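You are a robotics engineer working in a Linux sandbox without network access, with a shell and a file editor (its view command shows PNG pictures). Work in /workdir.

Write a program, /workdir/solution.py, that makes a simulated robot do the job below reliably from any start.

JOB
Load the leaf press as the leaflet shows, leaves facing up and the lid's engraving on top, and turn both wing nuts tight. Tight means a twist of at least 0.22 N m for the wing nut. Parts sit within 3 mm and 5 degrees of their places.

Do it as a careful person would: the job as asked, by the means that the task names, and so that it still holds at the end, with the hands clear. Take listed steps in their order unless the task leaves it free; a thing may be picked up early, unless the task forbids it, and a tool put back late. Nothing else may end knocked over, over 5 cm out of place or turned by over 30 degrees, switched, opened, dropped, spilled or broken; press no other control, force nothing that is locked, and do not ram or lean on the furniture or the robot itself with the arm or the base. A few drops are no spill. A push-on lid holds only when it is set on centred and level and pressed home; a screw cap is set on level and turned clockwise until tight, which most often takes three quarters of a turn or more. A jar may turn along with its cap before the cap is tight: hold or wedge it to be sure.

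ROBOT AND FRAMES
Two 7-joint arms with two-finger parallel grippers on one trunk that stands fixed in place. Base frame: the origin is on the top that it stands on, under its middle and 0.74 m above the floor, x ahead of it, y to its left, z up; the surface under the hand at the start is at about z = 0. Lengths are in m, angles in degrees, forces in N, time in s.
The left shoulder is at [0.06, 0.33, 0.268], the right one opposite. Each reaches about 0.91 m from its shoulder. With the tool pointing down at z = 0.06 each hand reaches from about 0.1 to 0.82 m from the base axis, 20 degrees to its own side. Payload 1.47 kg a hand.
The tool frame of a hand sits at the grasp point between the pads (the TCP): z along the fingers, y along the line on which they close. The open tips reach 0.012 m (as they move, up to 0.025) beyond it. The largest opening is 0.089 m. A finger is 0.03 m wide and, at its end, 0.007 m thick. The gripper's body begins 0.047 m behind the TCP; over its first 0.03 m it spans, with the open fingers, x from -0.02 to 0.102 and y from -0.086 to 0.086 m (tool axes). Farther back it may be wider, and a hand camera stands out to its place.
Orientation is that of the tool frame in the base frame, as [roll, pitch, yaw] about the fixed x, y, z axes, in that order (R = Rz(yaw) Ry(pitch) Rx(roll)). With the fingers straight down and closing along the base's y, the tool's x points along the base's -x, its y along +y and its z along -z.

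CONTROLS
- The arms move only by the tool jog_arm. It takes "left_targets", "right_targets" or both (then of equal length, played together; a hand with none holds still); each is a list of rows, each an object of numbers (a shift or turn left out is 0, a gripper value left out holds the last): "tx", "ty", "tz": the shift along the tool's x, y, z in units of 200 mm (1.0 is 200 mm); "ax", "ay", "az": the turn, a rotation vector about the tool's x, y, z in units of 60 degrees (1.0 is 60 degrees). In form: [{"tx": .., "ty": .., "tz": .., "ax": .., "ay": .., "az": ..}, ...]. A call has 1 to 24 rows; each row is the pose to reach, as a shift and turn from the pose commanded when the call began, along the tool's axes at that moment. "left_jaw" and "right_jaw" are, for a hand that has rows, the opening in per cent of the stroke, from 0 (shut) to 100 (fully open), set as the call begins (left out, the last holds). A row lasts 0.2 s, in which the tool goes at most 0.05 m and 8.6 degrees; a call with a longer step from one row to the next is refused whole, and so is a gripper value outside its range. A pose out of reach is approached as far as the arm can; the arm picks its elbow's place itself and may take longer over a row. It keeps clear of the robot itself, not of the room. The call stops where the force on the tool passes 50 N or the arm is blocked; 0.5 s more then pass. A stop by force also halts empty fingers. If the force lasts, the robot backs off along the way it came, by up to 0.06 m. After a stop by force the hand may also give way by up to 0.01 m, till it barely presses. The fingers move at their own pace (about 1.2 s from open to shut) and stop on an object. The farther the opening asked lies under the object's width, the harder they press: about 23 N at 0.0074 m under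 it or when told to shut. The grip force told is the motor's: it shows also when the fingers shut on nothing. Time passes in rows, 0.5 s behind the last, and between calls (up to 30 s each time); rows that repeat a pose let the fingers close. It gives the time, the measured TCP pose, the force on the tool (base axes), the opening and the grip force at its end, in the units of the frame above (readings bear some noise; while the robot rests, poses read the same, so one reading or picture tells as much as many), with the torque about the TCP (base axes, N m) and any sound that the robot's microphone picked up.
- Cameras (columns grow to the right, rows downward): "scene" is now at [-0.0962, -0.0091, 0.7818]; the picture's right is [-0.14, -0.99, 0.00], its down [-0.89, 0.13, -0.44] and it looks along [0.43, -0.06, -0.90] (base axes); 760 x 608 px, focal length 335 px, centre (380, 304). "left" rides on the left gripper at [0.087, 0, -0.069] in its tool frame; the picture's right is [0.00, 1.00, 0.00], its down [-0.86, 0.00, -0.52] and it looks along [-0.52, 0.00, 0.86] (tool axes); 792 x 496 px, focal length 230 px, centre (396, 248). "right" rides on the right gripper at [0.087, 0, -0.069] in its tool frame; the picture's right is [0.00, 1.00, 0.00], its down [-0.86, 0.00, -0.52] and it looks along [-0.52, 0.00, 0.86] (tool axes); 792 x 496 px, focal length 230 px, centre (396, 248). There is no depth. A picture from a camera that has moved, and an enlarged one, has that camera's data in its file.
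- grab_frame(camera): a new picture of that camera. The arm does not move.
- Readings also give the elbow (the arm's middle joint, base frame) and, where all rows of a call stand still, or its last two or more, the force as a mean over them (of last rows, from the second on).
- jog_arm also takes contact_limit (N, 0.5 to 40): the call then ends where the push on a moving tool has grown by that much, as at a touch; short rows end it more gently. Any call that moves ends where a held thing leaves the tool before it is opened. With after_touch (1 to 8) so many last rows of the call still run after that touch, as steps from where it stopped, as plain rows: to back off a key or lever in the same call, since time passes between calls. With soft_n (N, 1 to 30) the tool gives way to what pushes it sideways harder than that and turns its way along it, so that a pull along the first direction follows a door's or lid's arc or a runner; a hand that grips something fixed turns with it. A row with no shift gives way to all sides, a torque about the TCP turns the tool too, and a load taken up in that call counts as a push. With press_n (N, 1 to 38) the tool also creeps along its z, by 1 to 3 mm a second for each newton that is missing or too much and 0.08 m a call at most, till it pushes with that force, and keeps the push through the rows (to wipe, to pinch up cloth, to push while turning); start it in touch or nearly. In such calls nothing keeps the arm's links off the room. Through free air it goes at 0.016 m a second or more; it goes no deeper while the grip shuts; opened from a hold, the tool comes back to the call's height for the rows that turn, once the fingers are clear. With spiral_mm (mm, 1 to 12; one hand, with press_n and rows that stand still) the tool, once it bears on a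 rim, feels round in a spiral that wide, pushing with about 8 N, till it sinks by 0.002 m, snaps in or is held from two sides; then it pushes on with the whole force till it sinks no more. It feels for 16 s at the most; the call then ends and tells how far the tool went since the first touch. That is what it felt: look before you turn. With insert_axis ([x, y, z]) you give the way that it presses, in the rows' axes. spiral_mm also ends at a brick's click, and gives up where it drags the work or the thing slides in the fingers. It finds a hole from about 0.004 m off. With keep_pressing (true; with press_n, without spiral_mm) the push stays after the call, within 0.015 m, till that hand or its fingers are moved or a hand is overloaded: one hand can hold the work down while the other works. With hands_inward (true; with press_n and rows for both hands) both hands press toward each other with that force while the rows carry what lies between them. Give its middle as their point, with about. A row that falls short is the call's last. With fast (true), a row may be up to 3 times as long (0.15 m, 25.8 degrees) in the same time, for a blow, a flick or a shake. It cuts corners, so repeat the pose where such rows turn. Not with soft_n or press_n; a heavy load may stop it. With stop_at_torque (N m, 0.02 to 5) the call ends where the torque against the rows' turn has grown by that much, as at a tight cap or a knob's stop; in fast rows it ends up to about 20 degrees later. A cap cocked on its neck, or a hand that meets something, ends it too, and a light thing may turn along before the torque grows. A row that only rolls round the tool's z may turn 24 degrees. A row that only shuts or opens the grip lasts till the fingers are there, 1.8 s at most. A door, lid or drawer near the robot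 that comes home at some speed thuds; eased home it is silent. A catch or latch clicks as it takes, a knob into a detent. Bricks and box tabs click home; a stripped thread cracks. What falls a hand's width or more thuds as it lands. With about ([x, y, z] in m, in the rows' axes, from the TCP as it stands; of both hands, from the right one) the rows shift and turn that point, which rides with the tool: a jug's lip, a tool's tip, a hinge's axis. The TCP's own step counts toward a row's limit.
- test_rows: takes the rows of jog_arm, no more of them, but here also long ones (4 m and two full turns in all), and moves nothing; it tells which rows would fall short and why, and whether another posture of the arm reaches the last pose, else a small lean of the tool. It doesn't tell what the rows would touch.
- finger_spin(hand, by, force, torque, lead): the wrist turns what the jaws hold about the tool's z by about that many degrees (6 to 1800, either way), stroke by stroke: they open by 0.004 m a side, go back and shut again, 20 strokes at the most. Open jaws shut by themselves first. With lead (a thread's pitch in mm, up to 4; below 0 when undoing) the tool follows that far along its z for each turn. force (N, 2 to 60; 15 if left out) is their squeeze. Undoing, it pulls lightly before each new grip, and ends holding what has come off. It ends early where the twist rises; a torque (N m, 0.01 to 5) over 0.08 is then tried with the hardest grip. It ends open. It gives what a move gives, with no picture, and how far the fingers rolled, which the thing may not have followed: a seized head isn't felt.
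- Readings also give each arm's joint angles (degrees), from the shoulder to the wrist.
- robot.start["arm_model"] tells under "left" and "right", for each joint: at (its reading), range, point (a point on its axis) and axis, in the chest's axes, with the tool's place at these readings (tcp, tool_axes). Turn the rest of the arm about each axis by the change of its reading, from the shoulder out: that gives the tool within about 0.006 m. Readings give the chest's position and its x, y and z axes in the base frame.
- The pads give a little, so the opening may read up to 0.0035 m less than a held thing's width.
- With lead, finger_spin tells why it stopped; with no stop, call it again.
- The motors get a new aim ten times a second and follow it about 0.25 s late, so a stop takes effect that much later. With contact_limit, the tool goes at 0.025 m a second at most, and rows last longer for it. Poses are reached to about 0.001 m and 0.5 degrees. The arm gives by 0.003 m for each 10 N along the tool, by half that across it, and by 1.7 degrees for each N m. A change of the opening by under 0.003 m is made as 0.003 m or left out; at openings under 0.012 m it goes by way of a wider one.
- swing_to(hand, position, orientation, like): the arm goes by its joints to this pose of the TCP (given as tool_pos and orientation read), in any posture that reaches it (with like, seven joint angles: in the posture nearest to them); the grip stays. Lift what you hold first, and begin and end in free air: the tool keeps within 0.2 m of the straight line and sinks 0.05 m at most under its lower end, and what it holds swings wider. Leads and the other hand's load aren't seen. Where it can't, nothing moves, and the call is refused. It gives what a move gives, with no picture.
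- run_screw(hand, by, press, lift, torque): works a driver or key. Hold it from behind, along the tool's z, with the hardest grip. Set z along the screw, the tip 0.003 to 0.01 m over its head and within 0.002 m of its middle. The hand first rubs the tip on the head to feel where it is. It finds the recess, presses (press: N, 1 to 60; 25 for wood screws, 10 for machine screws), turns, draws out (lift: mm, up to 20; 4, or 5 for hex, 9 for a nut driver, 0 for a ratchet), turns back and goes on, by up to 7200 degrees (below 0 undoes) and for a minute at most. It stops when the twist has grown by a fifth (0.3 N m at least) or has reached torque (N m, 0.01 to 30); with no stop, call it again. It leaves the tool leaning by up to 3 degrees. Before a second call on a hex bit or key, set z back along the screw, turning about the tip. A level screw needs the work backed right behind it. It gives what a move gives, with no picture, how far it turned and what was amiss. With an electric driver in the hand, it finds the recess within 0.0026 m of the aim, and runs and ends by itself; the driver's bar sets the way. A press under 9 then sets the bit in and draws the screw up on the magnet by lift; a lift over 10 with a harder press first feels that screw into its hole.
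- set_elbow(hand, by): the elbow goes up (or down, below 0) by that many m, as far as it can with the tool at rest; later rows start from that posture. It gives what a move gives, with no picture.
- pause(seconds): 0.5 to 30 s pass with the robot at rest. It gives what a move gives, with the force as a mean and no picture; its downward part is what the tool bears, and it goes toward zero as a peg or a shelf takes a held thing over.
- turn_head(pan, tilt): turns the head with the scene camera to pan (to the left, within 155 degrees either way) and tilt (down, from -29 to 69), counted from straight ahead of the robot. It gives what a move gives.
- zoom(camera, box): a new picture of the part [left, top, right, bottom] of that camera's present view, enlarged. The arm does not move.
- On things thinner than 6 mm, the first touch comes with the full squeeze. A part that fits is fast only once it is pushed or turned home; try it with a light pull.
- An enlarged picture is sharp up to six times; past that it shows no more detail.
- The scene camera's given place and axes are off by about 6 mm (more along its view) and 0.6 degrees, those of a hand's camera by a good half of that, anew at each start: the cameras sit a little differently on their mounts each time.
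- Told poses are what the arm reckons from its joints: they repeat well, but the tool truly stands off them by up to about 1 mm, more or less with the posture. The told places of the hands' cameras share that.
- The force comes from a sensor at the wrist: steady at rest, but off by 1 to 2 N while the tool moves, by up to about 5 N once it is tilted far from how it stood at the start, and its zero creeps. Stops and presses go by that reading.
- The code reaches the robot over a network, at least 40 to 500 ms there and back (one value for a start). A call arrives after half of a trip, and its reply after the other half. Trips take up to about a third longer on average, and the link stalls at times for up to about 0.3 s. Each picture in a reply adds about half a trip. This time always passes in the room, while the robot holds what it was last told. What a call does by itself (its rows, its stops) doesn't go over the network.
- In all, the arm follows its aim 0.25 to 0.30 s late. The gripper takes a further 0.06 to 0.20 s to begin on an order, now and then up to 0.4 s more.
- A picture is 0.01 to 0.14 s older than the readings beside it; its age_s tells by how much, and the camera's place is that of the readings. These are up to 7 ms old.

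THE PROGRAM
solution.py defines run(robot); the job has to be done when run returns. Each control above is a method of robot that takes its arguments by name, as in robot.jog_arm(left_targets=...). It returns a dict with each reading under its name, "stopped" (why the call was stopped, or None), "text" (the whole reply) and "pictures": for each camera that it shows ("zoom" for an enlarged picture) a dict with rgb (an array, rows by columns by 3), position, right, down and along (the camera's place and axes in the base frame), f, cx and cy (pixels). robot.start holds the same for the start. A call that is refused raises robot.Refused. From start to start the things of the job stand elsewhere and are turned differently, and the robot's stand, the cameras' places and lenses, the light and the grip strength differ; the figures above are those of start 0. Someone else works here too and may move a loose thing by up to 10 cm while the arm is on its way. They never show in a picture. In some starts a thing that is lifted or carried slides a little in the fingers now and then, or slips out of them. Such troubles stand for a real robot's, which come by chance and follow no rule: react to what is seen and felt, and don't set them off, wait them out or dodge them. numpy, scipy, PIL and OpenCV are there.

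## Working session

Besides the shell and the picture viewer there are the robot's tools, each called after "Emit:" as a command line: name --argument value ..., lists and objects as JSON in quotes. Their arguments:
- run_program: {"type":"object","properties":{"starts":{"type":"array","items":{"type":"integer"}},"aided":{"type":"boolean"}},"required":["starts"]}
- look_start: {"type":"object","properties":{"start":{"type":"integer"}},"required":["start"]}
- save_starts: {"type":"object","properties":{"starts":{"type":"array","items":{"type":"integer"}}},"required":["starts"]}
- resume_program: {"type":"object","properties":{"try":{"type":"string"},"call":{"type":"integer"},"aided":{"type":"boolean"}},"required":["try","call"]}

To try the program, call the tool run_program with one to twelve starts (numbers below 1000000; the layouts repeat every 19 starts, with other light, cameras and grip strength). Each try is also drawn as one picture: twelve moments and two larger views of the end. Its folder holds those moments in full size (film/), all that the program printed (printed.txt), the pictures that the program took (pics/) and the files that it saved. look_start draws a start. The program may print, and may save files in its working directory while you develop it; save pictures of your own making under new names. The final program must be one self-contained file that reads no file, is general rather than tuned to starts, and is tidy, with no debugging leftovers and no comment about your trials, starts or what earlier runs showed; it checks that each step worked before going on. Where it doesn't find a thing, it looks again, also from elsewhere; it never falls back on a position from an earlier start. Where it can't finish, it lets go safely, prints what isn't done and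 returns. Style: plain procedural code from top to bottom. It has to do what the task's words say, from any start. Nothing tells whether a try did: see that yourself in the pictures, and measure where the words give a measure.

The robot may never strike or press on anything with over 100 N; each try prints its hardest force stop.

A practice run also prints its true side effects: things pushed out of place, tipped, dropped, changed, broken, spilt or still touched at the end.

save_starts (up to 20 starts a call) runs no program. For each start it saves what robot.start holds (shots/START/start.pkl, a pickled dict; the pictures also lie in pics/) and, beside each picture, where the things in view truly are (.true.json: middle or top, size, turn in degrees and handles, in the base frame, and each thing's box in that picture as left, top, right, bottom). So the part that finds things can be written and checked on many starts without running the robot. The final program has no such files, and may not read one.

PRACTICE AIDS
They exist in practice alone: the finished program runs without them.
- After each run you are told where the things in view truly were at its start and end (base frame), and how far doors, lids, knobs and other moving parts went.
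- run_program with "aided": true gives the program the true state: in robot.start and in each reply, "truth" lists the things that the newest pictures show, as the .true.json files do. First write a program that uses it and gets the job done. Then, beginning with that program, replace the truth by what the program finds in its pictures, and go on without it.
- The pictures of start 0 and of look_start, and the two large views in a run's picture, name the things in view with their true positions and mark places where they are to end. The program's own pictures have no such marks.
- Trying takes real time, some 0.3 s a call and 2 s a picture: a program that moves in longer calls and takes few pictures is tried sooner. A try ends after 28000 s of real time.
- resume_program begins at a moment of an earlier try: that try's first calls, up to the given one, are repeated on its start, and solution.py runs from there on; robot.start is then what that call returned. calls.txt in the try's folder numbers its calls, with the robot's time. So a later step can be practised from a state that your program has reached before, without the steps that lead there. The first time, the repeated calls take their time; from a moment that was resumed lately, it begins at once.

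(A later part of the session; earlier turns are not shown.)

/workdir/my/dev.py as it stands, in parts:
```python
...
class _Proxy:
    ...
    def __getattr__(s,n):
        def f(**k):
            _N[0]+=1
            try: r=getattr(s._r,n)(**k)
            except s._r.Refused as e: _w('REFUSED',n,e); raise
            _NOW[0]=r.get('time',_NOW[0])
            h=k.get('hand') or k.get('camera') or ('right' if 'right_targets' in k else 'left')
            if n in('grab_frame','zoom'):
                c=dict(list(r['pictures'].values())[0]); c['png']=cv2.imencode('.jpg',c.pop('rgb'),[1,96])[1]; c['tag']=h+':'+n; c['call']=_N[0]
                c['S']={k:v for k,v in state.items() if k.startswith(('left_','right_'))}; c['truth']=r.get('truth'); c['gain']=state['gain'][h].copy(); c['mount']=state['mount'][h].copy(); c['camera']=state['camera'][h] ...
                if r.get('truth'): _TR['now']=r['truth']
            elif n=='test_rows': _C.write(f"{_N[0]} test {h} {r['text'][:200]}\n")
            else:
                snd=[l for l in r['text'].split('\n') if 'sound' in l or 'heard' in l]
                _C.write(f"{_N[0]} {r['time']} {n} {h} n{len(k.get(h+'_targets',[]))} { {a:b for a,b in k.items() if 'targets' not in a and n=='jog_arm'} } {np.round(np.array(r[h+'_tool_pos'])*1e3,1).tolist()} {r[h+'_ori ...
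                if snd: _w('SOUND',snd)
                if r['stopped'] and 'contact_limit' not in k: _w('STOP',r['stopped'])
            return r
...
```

```bash
cd /workdir/runs; grep END 017_*/trace.txt; grep -v "find_bolt\|sightings\|= fit_nut" 017_start0/trace.txt | cut -c1-150 | tail -n +1
```

```text
017_start0/trace.txt: 813 1156.3 END real 3165 cpu 35
017_start1/trace.txt:1442 2574.2 END real 5509 cpu 69
017_start17/trace.txt: 596  866.9 END real 2277 cpu 25
017_start18/trace.txt: 541  561.2 END real 1757 cpu 23
017_start2/trace.txt: 866 1233.8 END real 2991 cpu 39
017_start8/trace.txt:1455 2079.4 END real 5228 cpu 51
   0    0.0 > prepare left
  25   44.6   = calibrate q 0.75 [5.7 0.1 0.5] mad 0.15
  25   44.6 > prepare right
  52  100.8   = calibrate q 0.61 [-2.  -0.5  9.8] mad 0.15
  52  100.8 > load_layer 1
  60  106.0   = find_leaflet [ 0.5235 -0.1104  0.    ] -0.5 board [ 0.3275 -0.1105  0.009 ] 0.7
  66  114.0   = examine r base [ 406.1 -109.3   24. ] yaw 89.8 lean 0.0 | err [ 0.1 -0.3] yaw -0.2 tilt 0 z [0.009, 0.073]
  78  125.8   = examine r nut [ 344.4 -117.4   16. ] yaw 144.2 lean 87.5 | err [-0.6 -0.4] yaw 0.2 tilt 90 z [0.009, 0.023]
  90  139.0   = examine r nut [127.4 -39.8   6.7] yaw 6.6 lean 89.0 | err [-0.6  0.2] yaw -0.4 tilt 90 z [0.0, 0.014]
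 102  150.1   = examine r nut [ 344.5 -117.4   16.5] yaw 145.5 lean 83.9 | err [-0.5 -0.4] yaw 1.5 tilt 90 z [0.009, 0.023]
 102  150.1   > move_nut nut
 108  162.1     = pick r nut [ 4.4 -0.  23.9] yaw -124 lean 0 o 0.0229 g 23.0
 109  162.1     = low_carry 0.054
 117  174.6   > move_press base base
 124  181.2     = examine r base [ 405.9 -109.5   24. ] yaw 89.8 lean 0.0 | err [-0.1 -0.5] yaw -0.2 tilt 0 z [0.009, 0.073]
 128  186.5     = support 1.00
 131  194.4     = pick r base [ 0.5  0.  10.5] yaw -90 lean 0 o 0.0541 g 17.8
 132  194.4     = low_carry 0.040
 146  210.3     = examine r base [ 347.7 -110.4   24. ] yaw 90.7 lean 0.0 | err [-0.3 -0.4] yaw -0.3 tilt 0 z [0.009, 0.073]
 158  238.8   = examine l felt [ 229.  -325.9   27. ] yaw 90.5 lean 0.0 | err [0.  0.1] yaw -0.5 tilt 0 z [0.021, 0.027]
 165  243.8   = examine l base [ 347.6 -110.2   24. ] yaw 90.7 lean 0.0 | err [-0.4 -0.2] yaw -0.3 tilt 0 z [0.009, 0.073]
 168  248.8   = support 1.00
 171  256.1   = pick l felt [ 0.1 -0.  13.8] yaw -269 lean 0 o 0.0489 g 3.5
 175  261.8   = support 1.00
 175  261.8   = measure_held_plate [ 0.17  0.02 14.65] [ 0.12 -0.11  0.04]
 184  276.2   = support 0.00
 184  276.2   !! measure_held_plate the felt doesn't sit in the fingers as it should
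 184  276.2 > recover
 193  292.9 > load_layer 1
 199  297.1   = examine l felt [ 227.6 -326.9   27. ] yaw 90.8 lean 0.0 | err [-0.4 -0.9] yaw -0.2 tilt 0 z [0.021, 0.027]
 206  301.7   = examine l base [ 347.6 -109.9   24. ] yaw 90.7 lean 0.0 | err [-0.4  0.1] yaw -0.3 tilt 0 z [0.009, 0.073]
 209  306.7   = support 1.00
 212  314.0   = pick l felt [-0.4  0.  14.3] yaw -269 lean 0 o 0.0484 g 3.5
 216  319.6   = support 1.00
 216  319.6   = measure_held_plate [-1.14  0.   15.06] [-0.15  0.22  0.14]
 225  334.1   = support 0.00
 225  334.1   !! measure_held_plate the felt doesn't sit in the fingers as it should
 225  334.1 > recover
 234  350.9 > load_layer 1
 242  355.9   = examine l felt [ 227.1 -325.5   27. ] yaw 90.5 lean 0.0 | err [-0.9  0.5] yaw -0.5 tilt 0 z [0.021, 0.027]
 249  360.7   = examine l base [ 347.4 -109.9   24. ] yaw 90.6 lean 0.0 | err [-0.6  0.1] yaw -0.4 tilt 0 z [0.009, 0.073]
 252  365.7   = support 1.00
 255  373.1   = pick l felt [ 0.3 -0.  14.9] yaw -269 lean 0 o 0.0489 g 3.4
 259  378.8   = support 1.00
 259  378.8   = measure_held_plate [ 0.61 -0.14 16.1 ] [-0.22 -0.04  0.05]
 263  385.0   = support 0.79
 263  385.0   = measure_held_plate [ 0.58 -0.11 16.2 ] [ 0.15 -0.09  0.08]
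 263  385.0   = slip_over_bolts at [ 0.7  0.2 -9.4]
 274  397.2   = examine l base [ 347.4 -110.1   24. ] yaw 90.6 lean 0.0 | err [-0.6 -0.1] yaw -0.4 tilt 0 z [0.009, 0.073]
 274  397.2 > load_layer 2
 280  409.1   = examine r red [ 327. -325.   26.] yaw 90.7 lean 0.0 | err [0. 0.] yaw -0.3 tilt 0 z [0.021, 0.026]
 287  413.6   = examine r base [ 347.5 -110.4   24. ] yaw 90.8 lean 0.0 | err [-0.5 -0.4] yaw -0.2 tilt 0 z [0.009, 0.073]
 290  418.4   = support 1.00
 293  426.0   = pick r red [-0.  -0.  15.3] yaw -89 lean 0 o 0.0541 g 18.0
 297  431.4   = support 1.00
 297  431.4   = measure_held_plate [ 0.17  0.49 15.06] [  1.07  -0.06 179.94]
 301  437.7   = support 1.00
 301  437.7   = measure_held_plate [ 0.13  0.32 14.97] [  0.85  -0.05 179.97]
 301  437.7   = slip_over_bolts at [-0.3  0.4 -8.6]
 312  450.5   = examine r base [ 347.3 -110.5   24. ] yaw 90.8 lean 0.0 | err [-0.7 -0.5] yaw -0.2 tilt 0 z [0.009, 0.073]
 312  450.5 > load_layer 3
 319  473.7   = examine l yellow [225.2  97.7  26. ] yaw 90.5 lean 0.0 | err [ 0.2 -0.3] yaw -0.5 tilt 0 z [0.021, 0.026]
 326  478.3   = examine l base [ 347.5 -110.5   24. ] yaw 90.6 lean 0.0 | err [-0.5 -0.5] yaw -0.4 tilt 0 z [0.009, 0.073]
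 329  482.9   = support 1.00
 332  490.1   = pick l yellow [ 0.1  0.  15.4] yaw -270 lean 0 o 0.0541 g 17.3
 336  495.6   = support 0.88
 336  495.6   = measure_held_plate [-0.12 -0.04 14.55] [ 1.07 -0.03  0.08]
 345  510.0   = support 0.88
 345  510.0   = measure_held_plate [-0.2   0.02 14.49] [ 1.04 -0.06  0.04]
 345  510.0   = slip_over_bolts at [-0.2 -0.1 -9.4]
 356  521.7   = examine l base [ 347.6 -110.1   24. ] yaw 90.7 lean 0.0 | err [-0.4 -0.1] yaw -0.3 tilt 0 z [0.009, 0.073]
 356  521.7 > load_layer 4
 362  534.2   = examine r green [ 425.  -323.9   26. ] yaw 90.7 lean 0.0 | err [0.  0.1] yaw -0.3 tilt 0 z [0.021, 0.026]
 369  538.9   = examine r base [ 347.3 -110.2   24. ] yaw 90.8 lean 0.0 | err [-0.7 -0.2] yaw -0.2 tilt 0 z [0.009, 0.073]
 372  544.1   = support 1.00
 375  551.3   = pick r green [ 0.4  0.  15.6] yaw -89 lean 0 o 0.0541 g 17.1
 379  556.5   = support 0.97
 379  556.5   = measure_held_plate [ 0.64  0.45 15.95] [  -0.13    0.   -179.97]
 388  571.0   = support 0.94
 388  571.0   = measure_held_plate [ 0.68  0.48 15.68] [ -0.67   0.03 180.  ]
 388  571.0   = slip_over_bolts at [-0.1 -0.2 -7.7]
 399  583.1   = examine r base [ 347.4 -110.2   24. ] yaw 90.8 lean 0.0 | err [-0.6 -0.2] yaw -0.2 tilt 0 z [0.009, 0.073]
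 399  583.1 > load_layer 5
 406  606.7   = examine l felt [421.1  99.8  27. ] yaw 90.5 lean 0.0 | err [ 0.1 -0.2] yaw -0.5 tilt 0 z [0.021, 0.027]
 413  611.4   = examine l base [ 347.4 -110.2   24. ] yaw 90.6 lean 0.0 | err [-0.6 -0.2] yaw -0.4 tilt 0 z [0.009, 0.073]
 416  616.6   = support 1.00
 419  624.2   = pick l felt [-0.7 -0.  14.8] yaw -270 lean 0 o 0.0489 g 3.8
 423  629.5   = support 1.00
 423  629.5   = measure_held_plate [-0.96 -0.07 15.24] [-0.23 -0.07  0.07]
 428  637.4   = support 0.97
 428  637.4   = measure_held_plate [-1.02 -0.1  15.34] [-0.46 -0.06  0.16]
 428  637.4   = slip_over_bolts at [-0.1 -0.1 -8.7]
 439  648.1   = examine l base [ 347.5 -110.4   24. ] yaw 90.7 lean 0.0 | err [-0.5 -0.4] yaw -0.3 tilt 0 z [0.009, 0.073]
 439  648.1 > load_layer 6
 443  653.2   = examine l lid [323.   98.6  33. ] yaw 90.5 lean 0.0 | err [ 0.  -0.4] yaw -0.5 tilt 0 z [0.021, 0.033]
 447  657.2   = support 1.00
 450  664.6   = pick l lid [0.4 0.  8.9] yaw -269 lean 0 o 0.0541 g 17.7
 454  669.9   = support 1.00
 454  669.9   = measure_held_plate [-0.04 -0.04  8.66] [ 0.13 -0.01  0.06]
 461  681.1   = support 1.00
 461  681.1   = measure_held_plate [-0.04  0.02  8.69] [0.17 0.   0.04]
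 461  681.1   = slip_over_bolts at [ 0.3  0.8 -9. ]
 472  691.6   = examine l base [ 347.5 -110.3   24. ] yaw 90.6 lean 0.0 | err [-0.5 -0.3] yaw -0.4 tilt 0 z [0.009, 0.073]
 472  691.6 > load_washer 0
 476  696.1   = washer_in_view [ 0.9 -0.6  0. ]
 476  696.1   = examine l washer [ 230.5 -140.1   22. ] yaw 0.0 lean 0.0 | err [-0.5 -0.1] yaw 89.0 tilt 0 z [0.018, 0.022]
 482  706.2   = pick l washer [ 0.2 -0.  20.5] yaw -270 lean 0 o 0.0221 g 17.6
 490  718.4   = slip_over_bolts at [ 0.6  0.7 -9.4]
 498  727.0   = washer_in_view [-0.5  0.2 -0. ]
 498  727.0 > load_washer 1
 502  730.7   = washer_in_view [ 0.3 -0.3  0. ]
 502  730.7   = examine l washer [229.8 -87.8  22. ] yaw 0.0 lean 0.0 | err [-0.2  0.2] yaw 89.0 tilt 0 z [0.018, 0.022]
 508  741.8   = pick l washer [-0.4 -0.  19.4] yaw -240 lean 0 o 0.0203 g 17.7
 524  767.1   = slip_over_bolts at [-0.4  0.2 -8.7]
 532  775.3   = washer_in_view [-0.2 -0.5 -0. ]
 532  775.3 > load_nut 0
 544  786.1   = examine l nut [269.3 -56.9  14.5] yaw -24.4 lean 114.8 | err [-0.7  0.1] yaw -0.4 tilt 117 z [0.004, 0.025]
 544  786.1   > stand_up nut
 550  800.4     = pick l nut [-9.6  0.  20.9] yaw 65 lean 0 o 0.0356 g 22.6
 572  830.2   = examine l nut [ 353.3 -120.8   68.4] yaw -149.3 lean 115.8 | err [-0.7  0.2] yaw 0.7 tilt 117 z [0.058, 0.079]
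 572  830.2   > stand_up nut
 578  841.2     = pick l nut [-9.6  0.  20.1] yaw -240 lean 0 o 0.0356 g 22.4
 600  871.2   = examine l nut [ 354.  -120.9   68.4] yaw 30.3 lean 115.3 | err [0.  0.1] yaw 0.3 tilt 117 z [0.058, 0.079]
 600  871.2   > stand_up nut
 606  881.7     = pick l nut [-9.7 -0.  20.5] yaw -240 lean 0 o 0.0356 g 21.8
 628  911.9   = examine l nut [ 353.  -122.3   68.7] yaw -157.8 lean 115.7 | err [ 0.  -0.3] yaw -0.8 tilt 117 z [0.058, 0.079]
 628  911.9   > stand_up nut
 634  922.7     = pick l nut [-9.2  0.  20.1] yaw -248 lean 0 o 0.0356 g 22.5
 656  952.9   = examine l nut [ 354.8 -121.5   68.9] yaw 34.9 lean 116.8 | err [-0.2 -0.5] yaw -0.1 tilt 117 z [0.058, 0.079]
 656  952.9   > stand_up nut
 662  963.4     = pick l nut [-9.4  0.  20.3] yaw -235 lean 0 o 0.0356 g 23.1
 672  980.4   !! load_nut the wing nut doesn't stand up
 672  980.4 > recover
 672  980.4 > load_nut 0
 684  993.5   = examine l nut [ 343.9 -102.6   73.6] yaw 24.6 lean 13.1 | err [-0.1  0.4] yaw -0.4 tilt 0 z [0.063, 0.082]
 684  993.5   > start_nut nut 0
 708 1033.1   > run_down
 723 1069.0     STOP stopped in row 1 (left hand): the held thing left the tool; the commanded pose is now the measured one
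 724 1070.2     !! run_down the wing nut isn't between the fingers
 724 1070.2 > recover
 726 1072.3 > load_nut 0
 731 1075.8   = examine l base [ 348.5 -112.5   24. ] yaw 90.1 lean 0.0 | err [-0.5  0.5] yaw -0.9 tilt 0 z [0.009, 0.073]
 743 1087.6   !! load_nut can't see the wing nut on its bolt
 743 1087.6 > recover
 743 1087.6 > load_nut 0
 748 1091.3   = examine l base [ 348.6 -112.6   24. ] yaw 90.2 lean 0.0 | err [-0.4  0.4] yaw -0.8 tilt 0 z [0.009, 0.073]
 760 1103.0   !! load_nut can't see the wing nut on its bolt
 760 1103.0 > recover
 760 1103.0 > load_nut 0
 765 1106.6   = examine l base [ 348.5 -112.6   24. ] yaw 90.2 lean 0.0 | err [-0.5  0.4] yaw -0.8 tilt 0 z [0.009, 0.073]
 777 1118.2   !! load_nut can't see the wing nut on its bolt
 777 1118.2 > recover
 777 1118.2 > load_nut 0
 782 1121.9   = examine l base [ 348.6 -112.9   24. ] yaw 90.1 lean 0.0 | err [-0.4  0.1] yaw -0.9 tilt 0 z [0.009, 0.073]
 794 1133.3   !! load_nut can't see the wing nut on its bolt
 794 1133.3 > recover
 794 1133.3 > load_nut 0
 799 1137.1   = examine l base [ 348.9 -112.5   24. ] yaw 90.1 lean 0.0 | err [-0.1  0.5] yaw -0.9 tilt 0 z [0.009, 0.073]
 811 1148.5   !! load_nut can't see the wing nut on its bolt
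 811 1148.5 > recover
 813 1156.3 END real 3165 cpu 35
```

```bash
cd /workdir/runs; for s in 1 2 8; do echo == $s; grep "examine . nut\|pick . nut\|!!\|move_nut\|stand_up\|start_nut\|STOP\|SOUND\|calibrate" 017_start$s/trace.txt | cut -c1-140 | sed 's/  */ /g; s/examine//' | head -48; done
```

```text
== 1
 26 49.7 = calibrate q 0.72 [1.5 0.4 5.4] mad 0.15
 53 107.5 = calibrate q 0.63 [ 1.7 -1.4 2. ] mad 0.16
 79 133.4 =  r nut [ 394.2 -165.7 15.4] yaw -53.1 lean 96.5 | err [-0.8 0.3] yaw -0.1 tilt 90 z [0.009, 0.023]
 110 171.4 =  l nut [ 181.3 -277.7 15.5] yaw 154.4 lean 94.0 | err [0.3 0.3] yaw -0.6 tilt 90 z [0.009, 0.023]
 125 204.9 STOP stopped in row 1 (right hand): the held thing left the tool; the commanded pose is now the measured one
 126 206.8 STOP stopped in row 5 (right hand): the held thing left the tool; the commanded pose is now the measured one
 126 206.8 !! load_layer the right arm was stopped: stopped in row 5 (right hand): the held thing left the tool; the commanded pose is no
 181 292.4 !! measure_held_plate the felt doesn't sit in the fingers as it should
 210 351.2 STOP stopped in row 1 (right hand): the held thing left the tool; the commanded pose is now the measured one
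 211 352.5 STOP stopped in row 5 (right hand): the held thing left the tool; the commanded pose is now the measured one
 211 352.5 !! load_layer the right arm was stopped: stopped in row 5 (right hand): the held thing left the tool; the commanded pose is no
 405 665.0 !! measure_held_plate the felt doesn't sit in the fingers as it should
 432 707.6 STOP stopped in row 3 (left hand): the held thing left the tool; the commanded pose is now the measured one
 432 707.6 !! load_layer the left arm was stopped: stopped in row 3 (left hand): the held thing left the tool; the commanded pose is now 
 478 790.7 !! measure_held_plate the felt doesn't sit in the fingers as it should
 505 831.5 !! pick the fingers missed the felt
 551 895.7 !! pick the fingers missed the lid
 655 1034.0 =  l nut [ 394.1 -164. 15.9] yaw -52.3 lean 88.2 | err [0.1 0. ] yaw 0.7 tilt 90 z [0.004, 0.027]
 655 1034.0 > stand_up nut
 655 1034.0 > move_nut nut
 664 1058.4 = pick r nut [ 6.4 0. 21.4] yaw 83 lean 10 o 0.0128 g 28.2
 689 1099.0 =  l nut [ 405.4 -163.4 15.5] yaw -44.8 lean 95.7 | err [-0.6 0.6] yaw 0.2 tilt 90 z [0.004, 0.027]
 689 1099.0 > stand_up nut
 696 1115.4 !! pick the fingers missed the nut
 711 1132.1 =  l nut [ 409. -149.6 19.6] yaw -73.2 lean 13.7 | err [-0. 0.4] yaw -0.2 tilt 0 z [0.009, 0.028]
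 711 1132.1 > stand_up nut
 711 1132.1 > move_nut nut
 720 1154.6 = pick r nut [-6.4 0. 15.6] yaw -74 lean 0 o 0.0136 g 27.6
 745 1204.2 =  l nut [ 413.6 -184.4 19.6] yaw 115.7 lean 14.4 | err [0.6 0.6] yaw -0.3 tilt 0 z [0.009, 0.028]
 745 1204.2 > stand_up nut
 745 1204.2 > move_nut nut
 754 1228.1 = pick r nut [ 6.1 -0. 14.9] yaw -229 lean 0 o 0.0128 g 27.5
 778 1268.5 =  l nut [ 413. -184.2 19.6] yaw -73.0 lean 13.7 | err [-0. 0.8] yaw -0.0 tilt 0 z [0.009, 0.028]
 778 1268.5 > stand_up nut
 778 1268.5 > move_nut nut
 789 1295.5 = pick r nut [ 0.4 0. 15.2] yaw -253 lean 0 o 0.0136 g 27.8
 813 1336.3 =  l nut [ 413.2 -185.7 19.7] yaw 116.9 lean 16.1 | err [0.2 0.3] yaw -1.1 tilt 0 z [0.009, 0.028]
 813 1336.3 > stand_up nut
 813 1336.3 > move_nut nut
 823 1361.5 = pick r nut [-5.3 0. 15.2] yaw -243 lean 0 o 0.0136 g 27.8
 847 1401.2 =  l nut [ 413.7 -185.4 19.6] yaw -72.1 lean 14.1 | err [-0.3 0.6] yaw -1.1 tilt 0 z [0.009, 0.028]
 847 1401.2 > stand_up nut
 847 1401.2 > move_nut nut
 857 1427.3 = pick r nut [-6.1 0. 15.5] yaw -252 lean 0 o 0.0136 g 28.0
 866 1446.1 !! load_nut the wing nut doesn't stand up
 883 1470.3 =  l nut [ 413.7 -185.4 19.6] yaw -68.1 lean 13.9 | err [0.7 0.6] yaw -1.1 tilt 0 z [0.009, 0.028]
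 883 1470.3 > stand_up nut
 883 1470.3 > move_nut nut
== 2
 26 48.2 = calibrate q 0.74 [ 5.7 -0.1 -0.4] mad 0.16
 53 101.8 = calibrate q 0.72 [ 3.6 2.6 -0.4] mad 0.20
 67 115.5 !!  the base isn't where it was
 73 119.3 !!  the base isn't where it was
 86 126.7 !!  the base isn't where it was
 93 140.6 !!  the base isn't where it was
 97 146.4 !!  the base isn't where it was
 109 158.4 =  l nut [466.4 15.5 15.9] yaw 2.1 lean 87.7 | err [0.4 0.5] yaw -0.9 tilt 90 z [0.009, 0.023]
 123 177.5 =  r nut [482.7 -60.1 7.9] yaw -164.6 lean 90.1 | err [-0.3 0.9] yaw 0.4 tilt 95 z [-0.005, 0.021]
 142 216.2 !!  the base isn't where it was
 212 304.9 !! load_layer the felt sticks on the bolts
 413 597.5 !! measure_held_plate the felt doesn't sit in the fingers as it should
 553 779.0 =  l nut [483.4 -60.2 8.2] yaw 15.2 lean 94.1 | err [-0.6 0.8] yaw 0.2 tilt 94 z [-0.005, 0.021]
 553 779.0 > stand_up nut
 553 779.0 > move_nut nut
 562 802.5 !! pick the fingers missed the nut
 579 826.8 =  l nut [489.9 -53.3 7.4] yaw 6.5 lean 90.1 | err [-0.1 0.7] yaw 0.5 tilt 90 z [-0.005, 0.018]
 579 826.8 > stand_up nut
 579 826.8 > move_nut nut
 587 847.5 = pick r nut [-6.2 0. 28.3] yaw -38 lean 0 o 0.0252 g 28.0
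 589 848.6 STOP stopped in row 3 (right hand): the held thing left the tool; the commanded pose is now the measured one
 589 848.6 !! move_nut the right arm was stopped: stopped in row 3 (right hand): the held thing left the tool; the commanded pose is no
 612 872.9 =  r nut [495.2 -46.8 6.6] yaw -14.0 lean 90.7 | err [-0.8 1.2] yaw 2.0 tilt 90 z [-0.005, 0.018]
 627 904.2 =  l nut [464.6 15.4 15.7] yaw 2.5 lean 89.6 | err [0.6 0.4] yaw -0.5 tilt 90 z [0.004, 0.027]
 627 904.2 > stand_up nut
 635 922.5 !! pick the fingers missed the nut
 650 940.0 =  l nut [464.7 29. 15.4] yaw -134.2 lean 97.5 | err [-0.3 1. ] yaw -0.2 tilt 117 z [0.004, 0.025]
 650 940.0 > stand_up nut
 657 958.1 = pick l nut [-9.6 0. 20. ] yaw -44 lean 0 o 0.0356 g 27.5
 680 993.0 =  l nut [356.6 -82.8 68.7] yaw -150.7 lean 116.4 | err [0.6 0.2] yaw 0.3 tilt 117 z [0.058, 0.079]
 680 993.0 > stand_up nut
 686 1003.1 = pick l nut [-9.6 0. 21.4] yaw -241 lean 0 o 0.0356 g 27.7
 708 1032.4 =  l nut [357.4 -82.1 68.5] yaw -142.7 lean 114.7 | err [ 0.4 -0.1] yaw 0.3 tilt 117 z [0.058, 0.079]
 708 1032.4 > stand_up nut
 714 1042.6 = pick l nut [-9.7 0. 20.5] yaw -233 lean 0 o 0.0356 g 28.3
 736 1070.3 =  l nut [356. -82.6 68.7] yaw -152.5 lean 115.4 | err [-0. 0.4] yaw 0.5 tilt 117 z [0.058, 0.079]
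 736 1070.3 > stand_up nut
 742 1081.5 = pick l nut [-10.6 0. 20.1] yaw -242 lean 0 o 0.0356 g 26.5
 764 1108.5 =  l nut [345.9 -64.3 73.8] yaw -149.3 lean 18.6 | err [0.9 0.7] yaw -3.3 tilt 0 z [0.063, 0.082]
 764 1108.5 > start_nut nut 0
 791 1171.2 STOP stopped in row 1 (left hand): the held thing left the tool; the commanded pose is now the measured one
 792 1172.4 !! run_down the wing nut isn't between the fingers
 818 1190.3 !! load_nut can't see the wing nut on its bolt
 841 1205.8 !! load_nut can't see the wing nut on its bolt
 864 1221.6 !! load_nut can't see the wing nut on its bolt
== 8
 26 48.0 = calibrate q 0.74 [-3.6 -0.3 1.3] mad 0.15
 53 103.5 = calibrate q 0.59 [ 1.5 -5.5 -8.8] mad 0.15
 79 128.9 =  r nut [ 466.5 -165.4 14.7] yaw -115.3 lean 111.6 | err [-0.5 -0.4] yaw -0.3 tilt 117 z [0.004, 0.025]
 91 140.6 =  r nut [ 361.6 -365.5 26.6] yaw -172.4 lean 90.3 | err [-105.4 -200.5] yaw -57.4 tilt 117 z [0.004, 0.025]
 142 208.5 !! measure_held_plate the felt doesn't sit in the fingers as it should
 343 519.2 !! measure_held_plate the felt doesn't sit in the fingers as it should
 488 712.1 =  l nut [ 466.3 -165.6 14.8] yaw 64.7 lean 109.8 | err [-0.7 -0.6] yaw -0.3 tilt 117 z [0.004, 0.025]
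 488 712.1 > stand_up nut
 495 729.9 = pick l nut [-9.5 -0. 20.6] yaw -25 lean 0 o 0.0357 g 20.7
 518 763.2 =  l nut [ 348.4 -139.3 68.4] yaw -152.5 lean 115.1 | err [-0.6 -0.3] yaw 0.5 tilt 117 z [0.058, 0.079]
 518 763.2 > stand_up nut
 524 773.5 = pick l nut [-9.6 0. 20.4] yaw -243 lean 0 o 0.0357 g 21.2
 546 802.0 =  l nut [ 348.2 -139.2 68.5] yaw -153.4 lean 114.6 | err [-0.8 -0.2] yaw 1.6 tilt 117 z [0.058, 0.079]
 546 802.0 > stand_up nut
 552 812.9 = pick l nut [-9.8 -0. 20.4] yaw -244 lean 0 o 0.0357 g 20.8
 574 841.2 =  l nut [ 348. -140.3 68.4] yaw -158.6 lean 115.7 | err [-0. -0.3] yaw 0.4 tilt 117 z [0.058, 0.079]
 574 841.2 > stand_up nut
 580 851.6 = pick l nut [-9.5 0. 20.1] yaw -248 lean 0 o 0.0357 g 21.4
 602 880.1 =  l nut [ 348.4 -140.3 68.4] yaw 27.8 lean 115.7 | err [-0.6 -1.3] yaw 0.8 tilt 117 z [0.058, 0.079]
 602 880.1 > stand_up nut
 607 889.4 = pick l nut [-10.1 -0. 18.1] yaw -242 lean 0 o 0.0357 g 20.5
 617 905.1 !! load_nut the wing nut doesn't stand up
 629 917.6 =  l nut [ 347. -142. 68.4] yaw 14.2 lean 115.0 | err [-0. -1.] yaw 0.2 tilt 117 z [0.058, 0.079]
 629 917.6 > stand_up nut
 635 928.0 = pick l nut [-9.4 0. 20.7] yaw -256 lean 0 o 0.0357 g 20.8
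 657 956.7 =  l nut [ 348.8 -139.6 68.5] yaw -150.4 lean 114.9 | err [-0.2 -0.6] yaw 0.6 tilt 117 z [0.058, 0.079]
 657 956.7 > stand_up nut
 663 967.2 = pick l nut [-10.6 -0. 17.9] yaw -241 lean 0 o 0.0357 g 21.1
 685 995.4 =  l nut [ 349.7 -139.8 68.4] yaw 32.4 lean 116.3 | err [-0.3 -0.8] yaw 0.4 tilt 117 z [0.058, 0.079]
 685 995.4 > stand_up nut
 691 1005.9 = pick l nut [-9.7 0. 20.2] yaw -238 lean 0 o 0.0357 g 20.9
 713 1034.0 =  l nut [ 348. -141.1 69.1] yaw -152.6 lean 115.8 | err [-1. -1.1] yaw 1.4 tilt 117 z [0.058, 0.079]
 713 1034.0 > stand_up nut
 719 1044.4 = pick l nut [-9.6 0. 19.7] yaw -242 lean 0 o 0.0357 g 20.9
 741 1072.9 =  l nut [ 347.4 -144. 68.4] yaw 10.5 lean 116.2 | err [0.4 0. ] yaw -0.5 tilt 117 z [0.058, 0.079]
 741 1072.9 > stand_up nut
 747 1083.5 = pick l nut [-9.8 0. 20.2] yaw -259 lean 0 o 0.0357 g 21.1
 757 1100.0 !! load_nut the wing nut doesn't stand up
 769 1112.6 =  l nut [ 349.1 -138.7 68.4] yaw 30.3 lean 115.1 | err [ 0.1 -0.7] yaw 0.3 tilt 117 z [0.058, 0.079]
 769 1112.6 > stand_up nut
 774 1121.6 = pick l nut [-10.5 0. 18.2] yaw -240 lean 0 o 0.0357 g 21.3
 796 1150.2 =  l nut [ 349.1 -141. 68.4] yaw -150.9 lean 115.5 | err [ 0.1 -1. ] yaw 0.1 tilt 117 z [0.058, 0.079]
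 796 1150.2 > stand_up nut
 802 1160.1 = pick l nut [-9.3 0. 20.4] yaw -241 lean 0 o 0.0357 g 21.0
 824 1188.5 =  l nut [ 348. -139.7 68.4] yaw 30.3 lean 115.3 | err [-1. -0.7] yaw 1.3 tilt 117 z [0.058, 0.079]
 824 1188.5 > stand_up nut
 830 1199.3 = pick l nut [-8.9 0. 19.9] yaw -239 lean 0 o 0.0357 g 20.2
 852 1227.8 =  l nut [ 345.4 -141.1 68.5] yaw 17.9 lean 114.5 | err [-0.6 -1.1] yaw 1.9 tilt 117 z [0.058, 0.079]
```

```bash
cd /workdir/runs; c() { awk -v a=$2 -v b=$3 '{n=$1+0; if ($1=="fit") {if(on) print} else {on=(n>=a&&n<=b); if(on&&$2!="test"&&$3!="pause") print}}' $1/calls2.txt | sed "s/jog_arm //; s/stopped in row/SIR/; s/(right hand): //; s/(left hand): //; s/the force on the tool changed.*/force/; s/'contact_limit'/cl/; s/\(_jaw': [0-9]*\)\.[0-9]*/\1/; s/, /,/g" | cut -c1-175; }; declare -f c > /workdir/my/fn.sh; c 017_start0 103 116; echo; c 017_start0 175 185; echo;  c 017_start0 694 726
```

```text
104 152.7 right n6 {'right_jaw': 52} [340.6,-122.2,130.2] [-179.9,0.0,55.2] F[0.0,0.3,-0.1] T0.01 o0.0468 g0.1 J[-40,-50,72,146,52,67,-59]  
105 156.9 right n3 {cl: 6} [340.2,-122.3,39.6] [-179.9,0.1,55.7] F[0.3,-0.2,0.4] T0.01 o0.0468 g0.0 J[-51,-46,93,148,65,52,-65]  
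106 159.3 right n10 {cl: 3} [340.6,-122.7,32.2] [-179.9,0.0,55.7] F[-0.2,0.1,0.3] T0.02 o0.0468 g0.1 J[-52,-46,95,148,66,51,-66] SIR 9 force
107 160.7 right n4 {} [340.7,-122.4,35.3] [-179.9,0.0,55.7] F[0.0,0.1,-0.2] T0.01 o0.0468 g0.1 J[-52,-45,94,148,65,52,-65]  
108 162.1 right n1 {'right_jaw': 0} [342.8,-121.7,40.4] [-179.6,-0.3,55.7] F[0.2,-0.5,12.5] T0.0 o0.0229 g23.0 J[-52,-45,93,148,65,52,-65]  
110 163.6 right n3 {} [340.8,-122.6,48.2] [-179.9,0.0,55.7] F[0.0,0.0,-0.2] T0.0 o0.014 g23.3 J[-50,-45,91,148,63,53,-64]  
111 164.8 right n3 {} [342.2,-121.6,53.6] [-179.6,-0.4,55.7] F[0.0,0.1,-0.2] T0.01 o0.014 g22.9 J[-49,-45,89,148,62,54,-64]  
112 167.9 right n12 {} [269.8,-44.4,53.3] [-179.9,-0.3,120.6] F[-0.1,0.0,0.1] T0.0 o0.0135 g22.8 J[-32,-36,91,148,54,46,-106]  
113 168.7 right n1 {cl: 6} [268.8,-44.7,48.2] [-179.2,-0.2,121.1] F[-0.1,0.0,0.0] T0.0 o0.0135 g23.2 J[-34,-35,92,148,54,46,-107]  
114 170.8 right n15 {cl: 3} [269.3,-44.9,44.3] [-179.2,-0.2,121.1] F[-0.3,0.5,0.4] T0.0 o0.0135 g23.0 J[-35,-36,94,148,56,46,-108] SIR 8 force
115 171.9 right n2 {} [269.5,-44.9,45.1] [-179.2,-0.2,121.1] F[0.0,0.2,-0.4] T-0.01 o0.0135 g22.8 J[-35,-36,94,148,55,46,-108]  
116 173.3 right n1 {'right_jaw': 52} [269.5,-44.8,45.1] [-179.2,-0.2,121.1] F[0.0,0.2,0.1] T0.0 o0.0468 g0.0 J[-35,-36,94,148,55,46,-108]  

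176 263.4 left n4 {} [348.3,-110.4,96.0] [179.9,-0.1,-89.2] F[-0.8,0.1,0.2] T0.01 o0.0489 g3.4 J[28,23,31,114,-16,47,-22]  
177 265.1 left n5 {} [347.3,-110.0,97.1] [179.9,-0.1,-89.2] F[0.0,-0.1,0.3] T0.0 o0.0489 g3.7 J[28,23,31,114,-15,47,-22]  
178 266.7 left n5 {} [348.3,-110.5,96.0] [179.9,-0.1,-89.2] F[-0.4,0.0,0.7] T0.0 o0.0489 g3.4 J[28,23,31,114,-16,47,-22]  
179 268.3 left n5 {} [347.2,-110.5,96.7] [179.9,-0.1,-89.7] F[-0.4,-0.2,0.2] T0.0 o0.0489 g3.3 J[28,23,31,114,-16,47,-22]  
180 270.0 left n5 {} [348.2,-110.3,96.9] [179.9,-0.1,-89.2] F[-0.6,0.3,0.1] T0.0 o0.0489 g3.4 J[28,23,31,114,-15,47,-22]  
181 271.6 left n5 {} [347.4,-110.2,96.6] [179.9,-0.1,-89.2] F[-0.3,0.2,0.1] T0.0 o0.0489 g3.7 J[28,23,31,114,-15,47,-22]  
182 274.8 left n13 {cl: 3} [347.2,-110.2,84.3] [179.9,-0.1,-89.2] F[-0.4,-0.1,0.4] T0.0 o0.0489 g3.7 J[29,24,30,114,-16,46,-21]  
   fit [ 347.4 -110.1   68.5] lean 1.4 sup 0.84
185 277.8 left n4 {} [347.4,-110.2,130.4] [179.9,-0.2,-89.2] F[-0.3,0.5,-0.1] T0.0 o0.0489 g3.3 J[27,20,32,112,-13,52,-23]  

694 1011.7 left n15 {} [303.7,-105.7,153.8] [-179.6,0.2,-59.7] F[0.1,0.1,0.3] T-0.01 o0.0031 g20.3 J[104,15,-46,117,12,54,-8]  
697 1016.9 left n15 {} [348.3,-180.8,121.7] [-179.9,0.3,29.3] F[-0.3,-0.3,0.8] T0.0 o0.0031 g20.3 J[102,41,-54,95,37,63,67]  
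698 1018.3 left n4 {} [348.1,-180.7,114.7] [179.8,-0.1,29.2] F[-0.2,-0.2,0.4] T-0.01 o0.0031 g20.2 J[102,42,-53,95,37,62,67]  
699 1020.0 left n5 {} [349.1,-179.9,112.6] [179.8,-0.1,29.7] F[-0.4,-0.4,0.3] T0.0 o0.0031 g20.5 J[102,42,-53,96,37,62,67]  
700 1021.6 left n5 {} [348.1,-180.9,114.1] [-179.9,0.3,29.2] F[-0.2,0.2,0.5] T-0.01 o0.0031 g20.3 J[102,42,-53,95,37,62,67]  
701 1023.2 left n5 {} [348.4,-180.6,114.0] [-179.8,-0.4,29.7] F[0.1,0.1,-0.1] T-0.01 o0.0031 g20.4 J[102,42,-53,95,37,62,68]  
702 1024.9 left n5 {} [349.1,-180.6,112.7] [-179.9,0.3,29.7] F[-0.4,0.1,0.9] T-0.01 o0.0031 g20.5 J[102,42,-53,95,37,62,67]  
703 1026.5 left n5 {} [348.6,-180.4,113.6] [179.8,-0.1,29.2] F[-0.4,0.0,0.5] T-0.01 o0.0031 g20.2 J[102,42,-53,95,37,62,67]  
705 1029.5 left n9 {cl: 3} [349.1,-180.2,110.2] [179.8,0.0,29.2] F[0.4,0.1,1.3] T-0.02 o0.0031 g20.5 J[102,42,-53,96,37,62,67] SIR 6 force
706 1030.7 left n3 {} [348.1,-179.9,113.1] [179.8,0.0,29.3] F[-0.7,0.7,-1.6] T0.01 o0.0031 g21.2 J[102,42,-53,96,37,62,67]  
708 1033.1 left n3 {} [349.2,-180.8,111.0] [179.7,0.0,29.3] F[-0.1,-1.7,0.0] T0.01 o0.0031 g20.7 J[102,42,-53,95,37,62,67]  
709 1034.5 left n4 {'press_n': 18} [350.2,-181.3,110.1] [179.5,0.1,29.3] F[-6.3,5.3,19.2] T0.03 o0.0031 g20.7 J[102,42,-52,96,37,61,67]  
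710 1040.0 left n24 {'press_n': 18,'stop_at_torque': 0.35} [349.4,-183.2,108.6] [179.6,0.2,-150.7] F[-5.2,3.6,18.3] T0.04 o0.0031 g20.3 J[71,31,-13,96,8,55,-95]  
711 1041.8 left n1 {'left_jaw': 51} [349.1,-183.0,108.7] [179.6,0.3,-150.7] F[0.0,-0.1,0.8] T-0.01 o0.046 g0.0 J[71,31,-12,96,7,55,-95]  
712 1045.5 left n15 {} [349.6,-177.4,98.4] [179.7,0.4,-60.9] F[0.0,0.1,0.4] T-0.01 o0.046 g0.1 J[84,34,-29,97,20,55,-13]  
713 1046.7 left n3 {} [349.1,-181.4,110.6] [-179.9,0.1,-60.5] F[0.2,0.1,0.4] T-0.01 o0.046 g0.1 J[85,33,-29,96,19,56,-12]  
714 1048.2 left n1 {'left_jaw': 36} [349.5,-181.3,110.7] [-179.9,0.1,-60.4] F[-0.2,0.1,0.8] T-0.01 o0.0343 g16.4 J[85,33,-29,96,19,56,-12]  
715 1049.4 left n1 {'left_jaw': 51} [349.5,-181.3,110.7] [-179.9,0.1,-60.4] F[-0.2,0.2,0.9] T-0.01 o0.0455 g0.0 J[85,33,-29,96,19,56,-12]  
716 1051.4 left n7 {} [349.0,-180.3,110.3] [179.9,-0.1,29.1] F[-0.2,-0.5,0.3] T-0.01 o0.0455 g0.0 J[96,38,-44,96,30,59,71]  
717 1053.3 left n1 {'left_jaw': 0} [348.7,-181.2,110.9] [179.8,0.0,29.1] F[-0.1,-2.1,0.9] T0.03 o0.0031 g20.5 J[96,38,-44,96,30,59,71]  
718 1054.7 left n4 {'press_n': 18} [349.4,-181.7,110.6] [179.8,0.1,29.2] F[-5.5,5.9,18.1] T0.02 o0.0031 g20.5 J[96,38,-44,96,30,59,71]  
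719 1060.2 left n24 {'press_n': 18,'stop_at_torque': 0.35} [350.0,-182.9,108.5] [-179.8,0.2,-150.8] F[-3.9,3.2,16.9] T0.03 o0.0031 g20.4 J[65,30,-5,97,3,53,-92]  
720 1062.0 left n1 {'left_jaw': 51} [349.8,-182.7,108.6] [-179.9,0.3,-150.8] F[0.0,-0.3,0.5] T-0.01 o0.046 g0.0 J[65,30,-5,97,3,54,-92]  
721 1065.7 left n15 {} [348.4,-179.4,99.3] [180.0,0.2,-61.0] F[-0.3,0.3,0.7] T-0.01 o0.046 g0.0 J[77,32,-20,98,13,53,-9]  
722 1066.9 left n3 {} [348.3,-181.3,110.3] [180.0,0.2,-61.0] F[-0.3,0.2,0.6] T-0.01 o0.046 g0.1 J[77,31,-20,97,12,55,-8]  
723 1069.0 left n1 {'left_jaw': 36} [348.5,-182.6,113.1] [-179.7,0.3,-60.9] F[0.7,0.4,1.1] T0.0 o0.0328 g0.9 J[78,31,-20,96,12,56,-8] SIR 1 the held thing left the tool; the c
724 1070.2 left n1 {'left_jaw': 51} [348.5,-182.6,113.1] [-179.7,0.3,-60.9] F[-0.1,-0.4,0.6] T-0.01 o0.0455 g0.0 J[78,31,-20,96,12,56,-8]  
725 1071.1 left n1 {'left_jaw': 51} [348.5,-182.6,113.1] [-179.7,0.3,-60.9] F[0.1,-0.2,0.6] T-0.01 o0.0455 g0.0 J[78,31,-20,96,12,56,-8]  
726 1072.3 left n3 {} [348.4,-182.8,143.7] [-179.7,0.3,-60.9] F[-0.6,0.0,0.8] T-0.01 o0.0455 g0.1 J[78,29,-20,94,11,59,-7]  
```

```bash
cd /workdir/runs; ls 017_start8/film; python -c "
from PIL import Image; im=Image.open('017_start8/film.png'); print(im.size)"; . ../my/fn.sh; c 017_start8 519 535;  c 017_start17 100 150 | head -40
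```

```text
00_0s.png
01_54s.png
02_102s.png
03_202s.png
04_320s.png
05_491s.png
06_675s.png
07_833s.png
08_1027s.png
09_1407s.png
10_1732s.png
11_2079s.png
(1280, 1000)
520 765.9 left n7 {'left_jaw': 52} [352.8,-148.1,129.8] [-179.9,0.1,-62.6] F[-0.1,0.5,0.3] T0.01 o0.0468 g0.1 J[77,24,-21,103,10,54,-11]  
521 767.9 left n2 {cl: 6} [352.9,-147.5,94.0] [-179.9,0.1,-62.5] F[-0.4,0.4,0.3] T0.02 o0.0468 g0.0 J[76,28,-20,105,12,50,-12]  
522 771.0 left n11 {cl: 3} [353.6,-148.0,85.8] [180.0,0.1,-62.6] F[-0.5,1.0,1.5] T0.0 o0.0468 g0.1 J[76,28,-19,105,12,49,-12] SIR 11 force
523 772.3 left n4 {} [353.2,-148.5,88.1] [-179.9,0.1,-62.6] F[-0.1,0.5,0.1] T0.03 o0.0468 g0.0 J[76,28,-19,105,12,49,-12]  
524 773.5 left n1 {'left_jaw': 0} [353.2,-147.6,88.9] [179.8,-0.2,-62.5] F[-0.1,0.7,0.2] T0.02 o0.0357 g21.2 J[76,28,-19,105,12,49,-12]  
526 775.0 left n4 {} [353.5,-147.9,129.7] [179.8,-0.2,-62.5] F[-0.3,0.6,0.2] T0.02 o0.0357 g21.4 J[76,24,-20,103,10,54,-11]  
527 776.4 left n4 {} [334.1,-115.3,129.3] [-179.9,-0.1,-59.9] F[0.0,0.4,0.2] T0.01 o0.0357 g21.4 J[78,18,-21,113,8,51,-7]  
528 780.0 left n13 {} [336.1,-115.6,130.5] [179.8,-70.0,-59.8] F[-0.3,0.9,0.1] T0.01 o0.0357 g20.9 J[30,36,28,150,0,-71,-17]  
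529 781.9 left n1 {cl: 6} [335.6,-114.8,97.1] [179.8,-70.0,-59.8] F[-0.4,1.1,0.0] T0.02 o0.0357 g21.2 J[32,44,26,147,-2,-76,-19]  
530 784.7 left n15 {cl: 3} [335.8,-115.4,90.1] [179.8,-70.0,-59.8] F[-0.2,0.8,1.2] T0.02 o0.0357 g20.8 J[32,45,26,146,-2,-77,-19] SIR 12 force
531 785.7 left n2 {} [335.7,-115.1,90.6] [179.8,-69.9,-59.8] F[-0.5,0.8,0.1] T0.04 o0.0357 g20.6 J[32,45,26,146,-2,-76,-19]  
532 786.9 left n1 {'left_jaw': 52} [335.7,-115.1,90.6] [179.8,-69.9,-59.8] F[-0.4,0.7,0.3] T0.04 o0.0468 g0.0 J[32,45,26,146,-2,-76,-19]  
533 788.1 left n3 {} [321.1,-90.8,101.0] [179.8,-69.9,-59.8] F[-0.3,0.4,0.2] T0.05 o0.0468 g0.2 J[31,42,26,152,-2,-80,-19]  
534 789.5 left n4 {} [320.9,-90.9,140.9] [179.8,-69.9,-59.8] F[-0.5,0.8,0.0] T0.04 o0.0468 g0.1 J[29,32,29,156,0,-74,-16]  
   fit [ 399.2 -260.1   24.7] lean 0.5 sup 0.96
   fit [ 399.1 -260.2   24. ] lean 0.0 sup 0.96
105 181.6 right n16 {'right_jaw': 76} [398.9,-260.4,130.9] [-179.6,0.3,-44.6] F[0.5,-0.2,-0.5] T0.0 o0.0679 g0.0 J[-47,-28,58,149,32,52,31]  
   fit [ 399.4 -260.9   24.3] lean 0.1 sup 1.00
108 187.3 right n3 {cl: 6} [398.3,-260.4,39.1] [179.5,0.0,-44.5] F[0.4,0.2,-0.7] T0.0 o0.0679 g0.1 J[-78,-8,92,154,17,27,44]  
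109 189.1 right n6 {cl: 3} [398.9,-260.9,34.5] [179.5,-0.1,-44.5] F[0.7,0.0,-0.6] T0.01 o0.0679 g0.0 J[-84,-8,99,154,18,26,43]  
110 191.0 right n1 {'right_jaw': 58} [399.0,-261.3,34.7] [179.6,-0.1,-44.9] F[0.5,0.1,-0.5] T0.0 o0.054 g16.3 J[-84,-8,99,154,18,26,44]  
112 192.5 right n4 {} [398.5,-261.4,90.3] [179.6,0.0,-44.9] F[0.5,-0.1,-2.1] T0.0 o0.054 g16.6 J[-51,-20,65,151,28,41,36]  
113 195.1 right n10 {} [368.9,-281.0,90.3] [179.7,-0.4,-89.2] F[0.5,0.1,-1.9] T0.0 o0.054 g16.1 J[-51,-33,64,156,41,47,68]  
114 197.6 right n2 {cl: 6} [368.5,-281.1,43.0] [179.8,0.1,-90.1] F[0.6,0.0,-2.1] T0.0 o0.054 g16.2 J[-62,-22,78,158,42,34,69]  
115 200.5 right n15 {cl: 3} [368.1,-281.0,34.5] [179.8,0.0,-90.1] F[0.8,0.0,-0.5] T-0.04 o0.054 g16.7 J[-66,-20,82,158,41,31,70] SIR 12 force
116 201.5 right n2 {} [368.0,-281.1,35.1] [179.8,0.1,-90.1] F[0.8,0.0,-1.9] T0.0 o0.054 g16.6 J[-65,-20,82,159,41,31,70]  
117 202.9 right n1 {'right_jaw': 76} [368.4,-281.4,34.8] [179.8,0.1,-90.1] F[0.7,0.1,-0.7] T0.0 o0.0677 g0.0 J[-65,-20,82,159,41,31,70]  
118 204.1 right n3 {} [368.9,-281.7,64.5] [179.8,0.1,-90.1] F[0.4,0.1,-0.7] T0.0 o0.0677 g0.0 J[-55,-27,70,158,42,40,69]  
120 205.5 right n4 {} [368.8,-281.4,130.6] [179.8,0.1,-90.1] F[0.4,-0.1,-0.5] T0.0 o0.0677 g0.1 J[-47,-38,56,154,38,57,69]  
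121 210.5 right n22 {} [341.8,-306.5,184.0] [-179.9,-0.2,45.2] F[0.3,-0.2,-0.5] T0.0 o0.0677 g0.1 J[-18,-38,22,156,15,62,-54]  
   fit [ 368.3 -281.3   23.4] lean 0.2 sup 0.97
   fit [ 368.3 -281.3   24. ] lean 0.0 sup 0.97
127 215.2 right n10 {} [212.9,-496.4,183.5] [179.9,0.4,0.1] F[0.6,-0.1,-0.6] T-0.01 o0.0677 g0.1 J[-48,-51,1,164,0,67,-48]  
   fit [ 250.2 -495.6   26.6] lean 0.3 sup 1.00
   fit [ 250.2 -495.5   27. ] lean 0.0 sup 1.00
131 220.6 right n15 {'right_jaw': 76} [250.6,-495.5,130.7] [-179.8,0.0,-89.3] F[0.4,-0.4,-0.6] T0.0 o0.0677 g0.0 J[-65,-42,26,166,21,54,32]  
   fit [ 250.3 -495.8   27.2] lean 0.0 sup 1.00
134 226.0 right n3 {cl: 6} [249.7,-495.9,46.7] [-179.9,0.1,-89.7] F[0.4,-0.1,-0.6] T0.0 o0.0677 g0.0 J[-67,-22,33,172,25,30,32]  
135 227.8 right n6 {cl: 3} [249.9,-496.0,41.3] [-179.8,0.0,-89.7] F[0.6,-0.2,-0.5] T0.0 o0.0677 g0.1 J[-67,-21,33,172,25,28,32]  
136 229.0 right n1 {'right_jaw': 52} [249.8,-495.9,41.5] [-179.8,0.1,-89.7] F[0.4,0.5,0.5] T0.02 o0.0485 g4.0 J[-67,-21,33,172,25,28,32]  
137 230.6 right n5 {} [249.8,-495.6,129.7] [-180.0,-0.1,-89.7] F[0.5,-0.2,-0.9] T0.0 o0.0485 g4.1 J[-66,-42,27,166,22,54,32]  
138 234.0 right n14 {} [335.6,-403.1,129.7] [-179.8,0.2,15.2] F[0.5,-0.1,-0.6] T0.0 o0.0485 g4.1 J[-34,-30,20,161,13,49,-40]  
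139 237.2 right n13 {} [368.3,-310.3,101.6] [179.9,0.3,89.4] F[0.6,-0.2,-0.7] T0.0 o0.0485 g4.2 J[-13,-20,18,159,9,40,-92]  
   fit [ 368.1 -310.6   85.6] lean 0.5 sup 0.84
142 240.1 right n4 {} [369.2,-281.2,98.0] [-179.6,0.1,89.9] F[0.6,-0.1,-0.6] T0.01 o0.0485 g4.0 J[-10,-18,21,158,10,40,-88]  
143 241.6 right n5 {} [368.5,-280.9,98.1] [-179.6,0.1,89.9] F[0.6,-0.2,-0.6] T0.0 o0.0485 g4.0 J[-10,-18,21,158,10,40,-88]  
144 244.8 right n13 {cl: 3} [368.4,-280.5,86.5] [-179.6,0.1,89.9] F[0.7,-0.1,-0.5] T0.0 o0.0485 g4.0 J[-10,-16,21,159,10,37,-88]  
   fit [ 368.  -280.6   70.3] lean 0.4 sup 0.89
147 249.3 right n12 {cl: 8} [368.4,-281.2,50.8] [-179.6,0.1,89.9] F[0.5,-0.1,-0.3] T0.01 o0.0485 g4.2 J[-12,-9,22,160,7,28,-86]  
148 251.2 right n6 {cl: 3} [367.9,-280.6,46.8] [-179.6,0.0,89.9] F[1.0,-0.2,0.0] T0.0 o0.0485 g3.9 J[-12,-8,22,161,7,27,-86] SIR 6 force
149 252.4 right n1 {'right_jaw': 76} [367.9,-280.6,46.8] [-179.6,0.0,89.9] F[0.8,-0.1,-0.2] T0.01 o0.0679 g0.0 J[-12,-8,22,161,7,27,-86]  
150 253.6 right n3 {} [367.9,-280.4,76.7] [-179.6,0.1,89.9] F[0.6,-0.1,-0.3] T0.0 o0.0679 g0.1 J[-10,-14,21,160,9,35,-87]  
```

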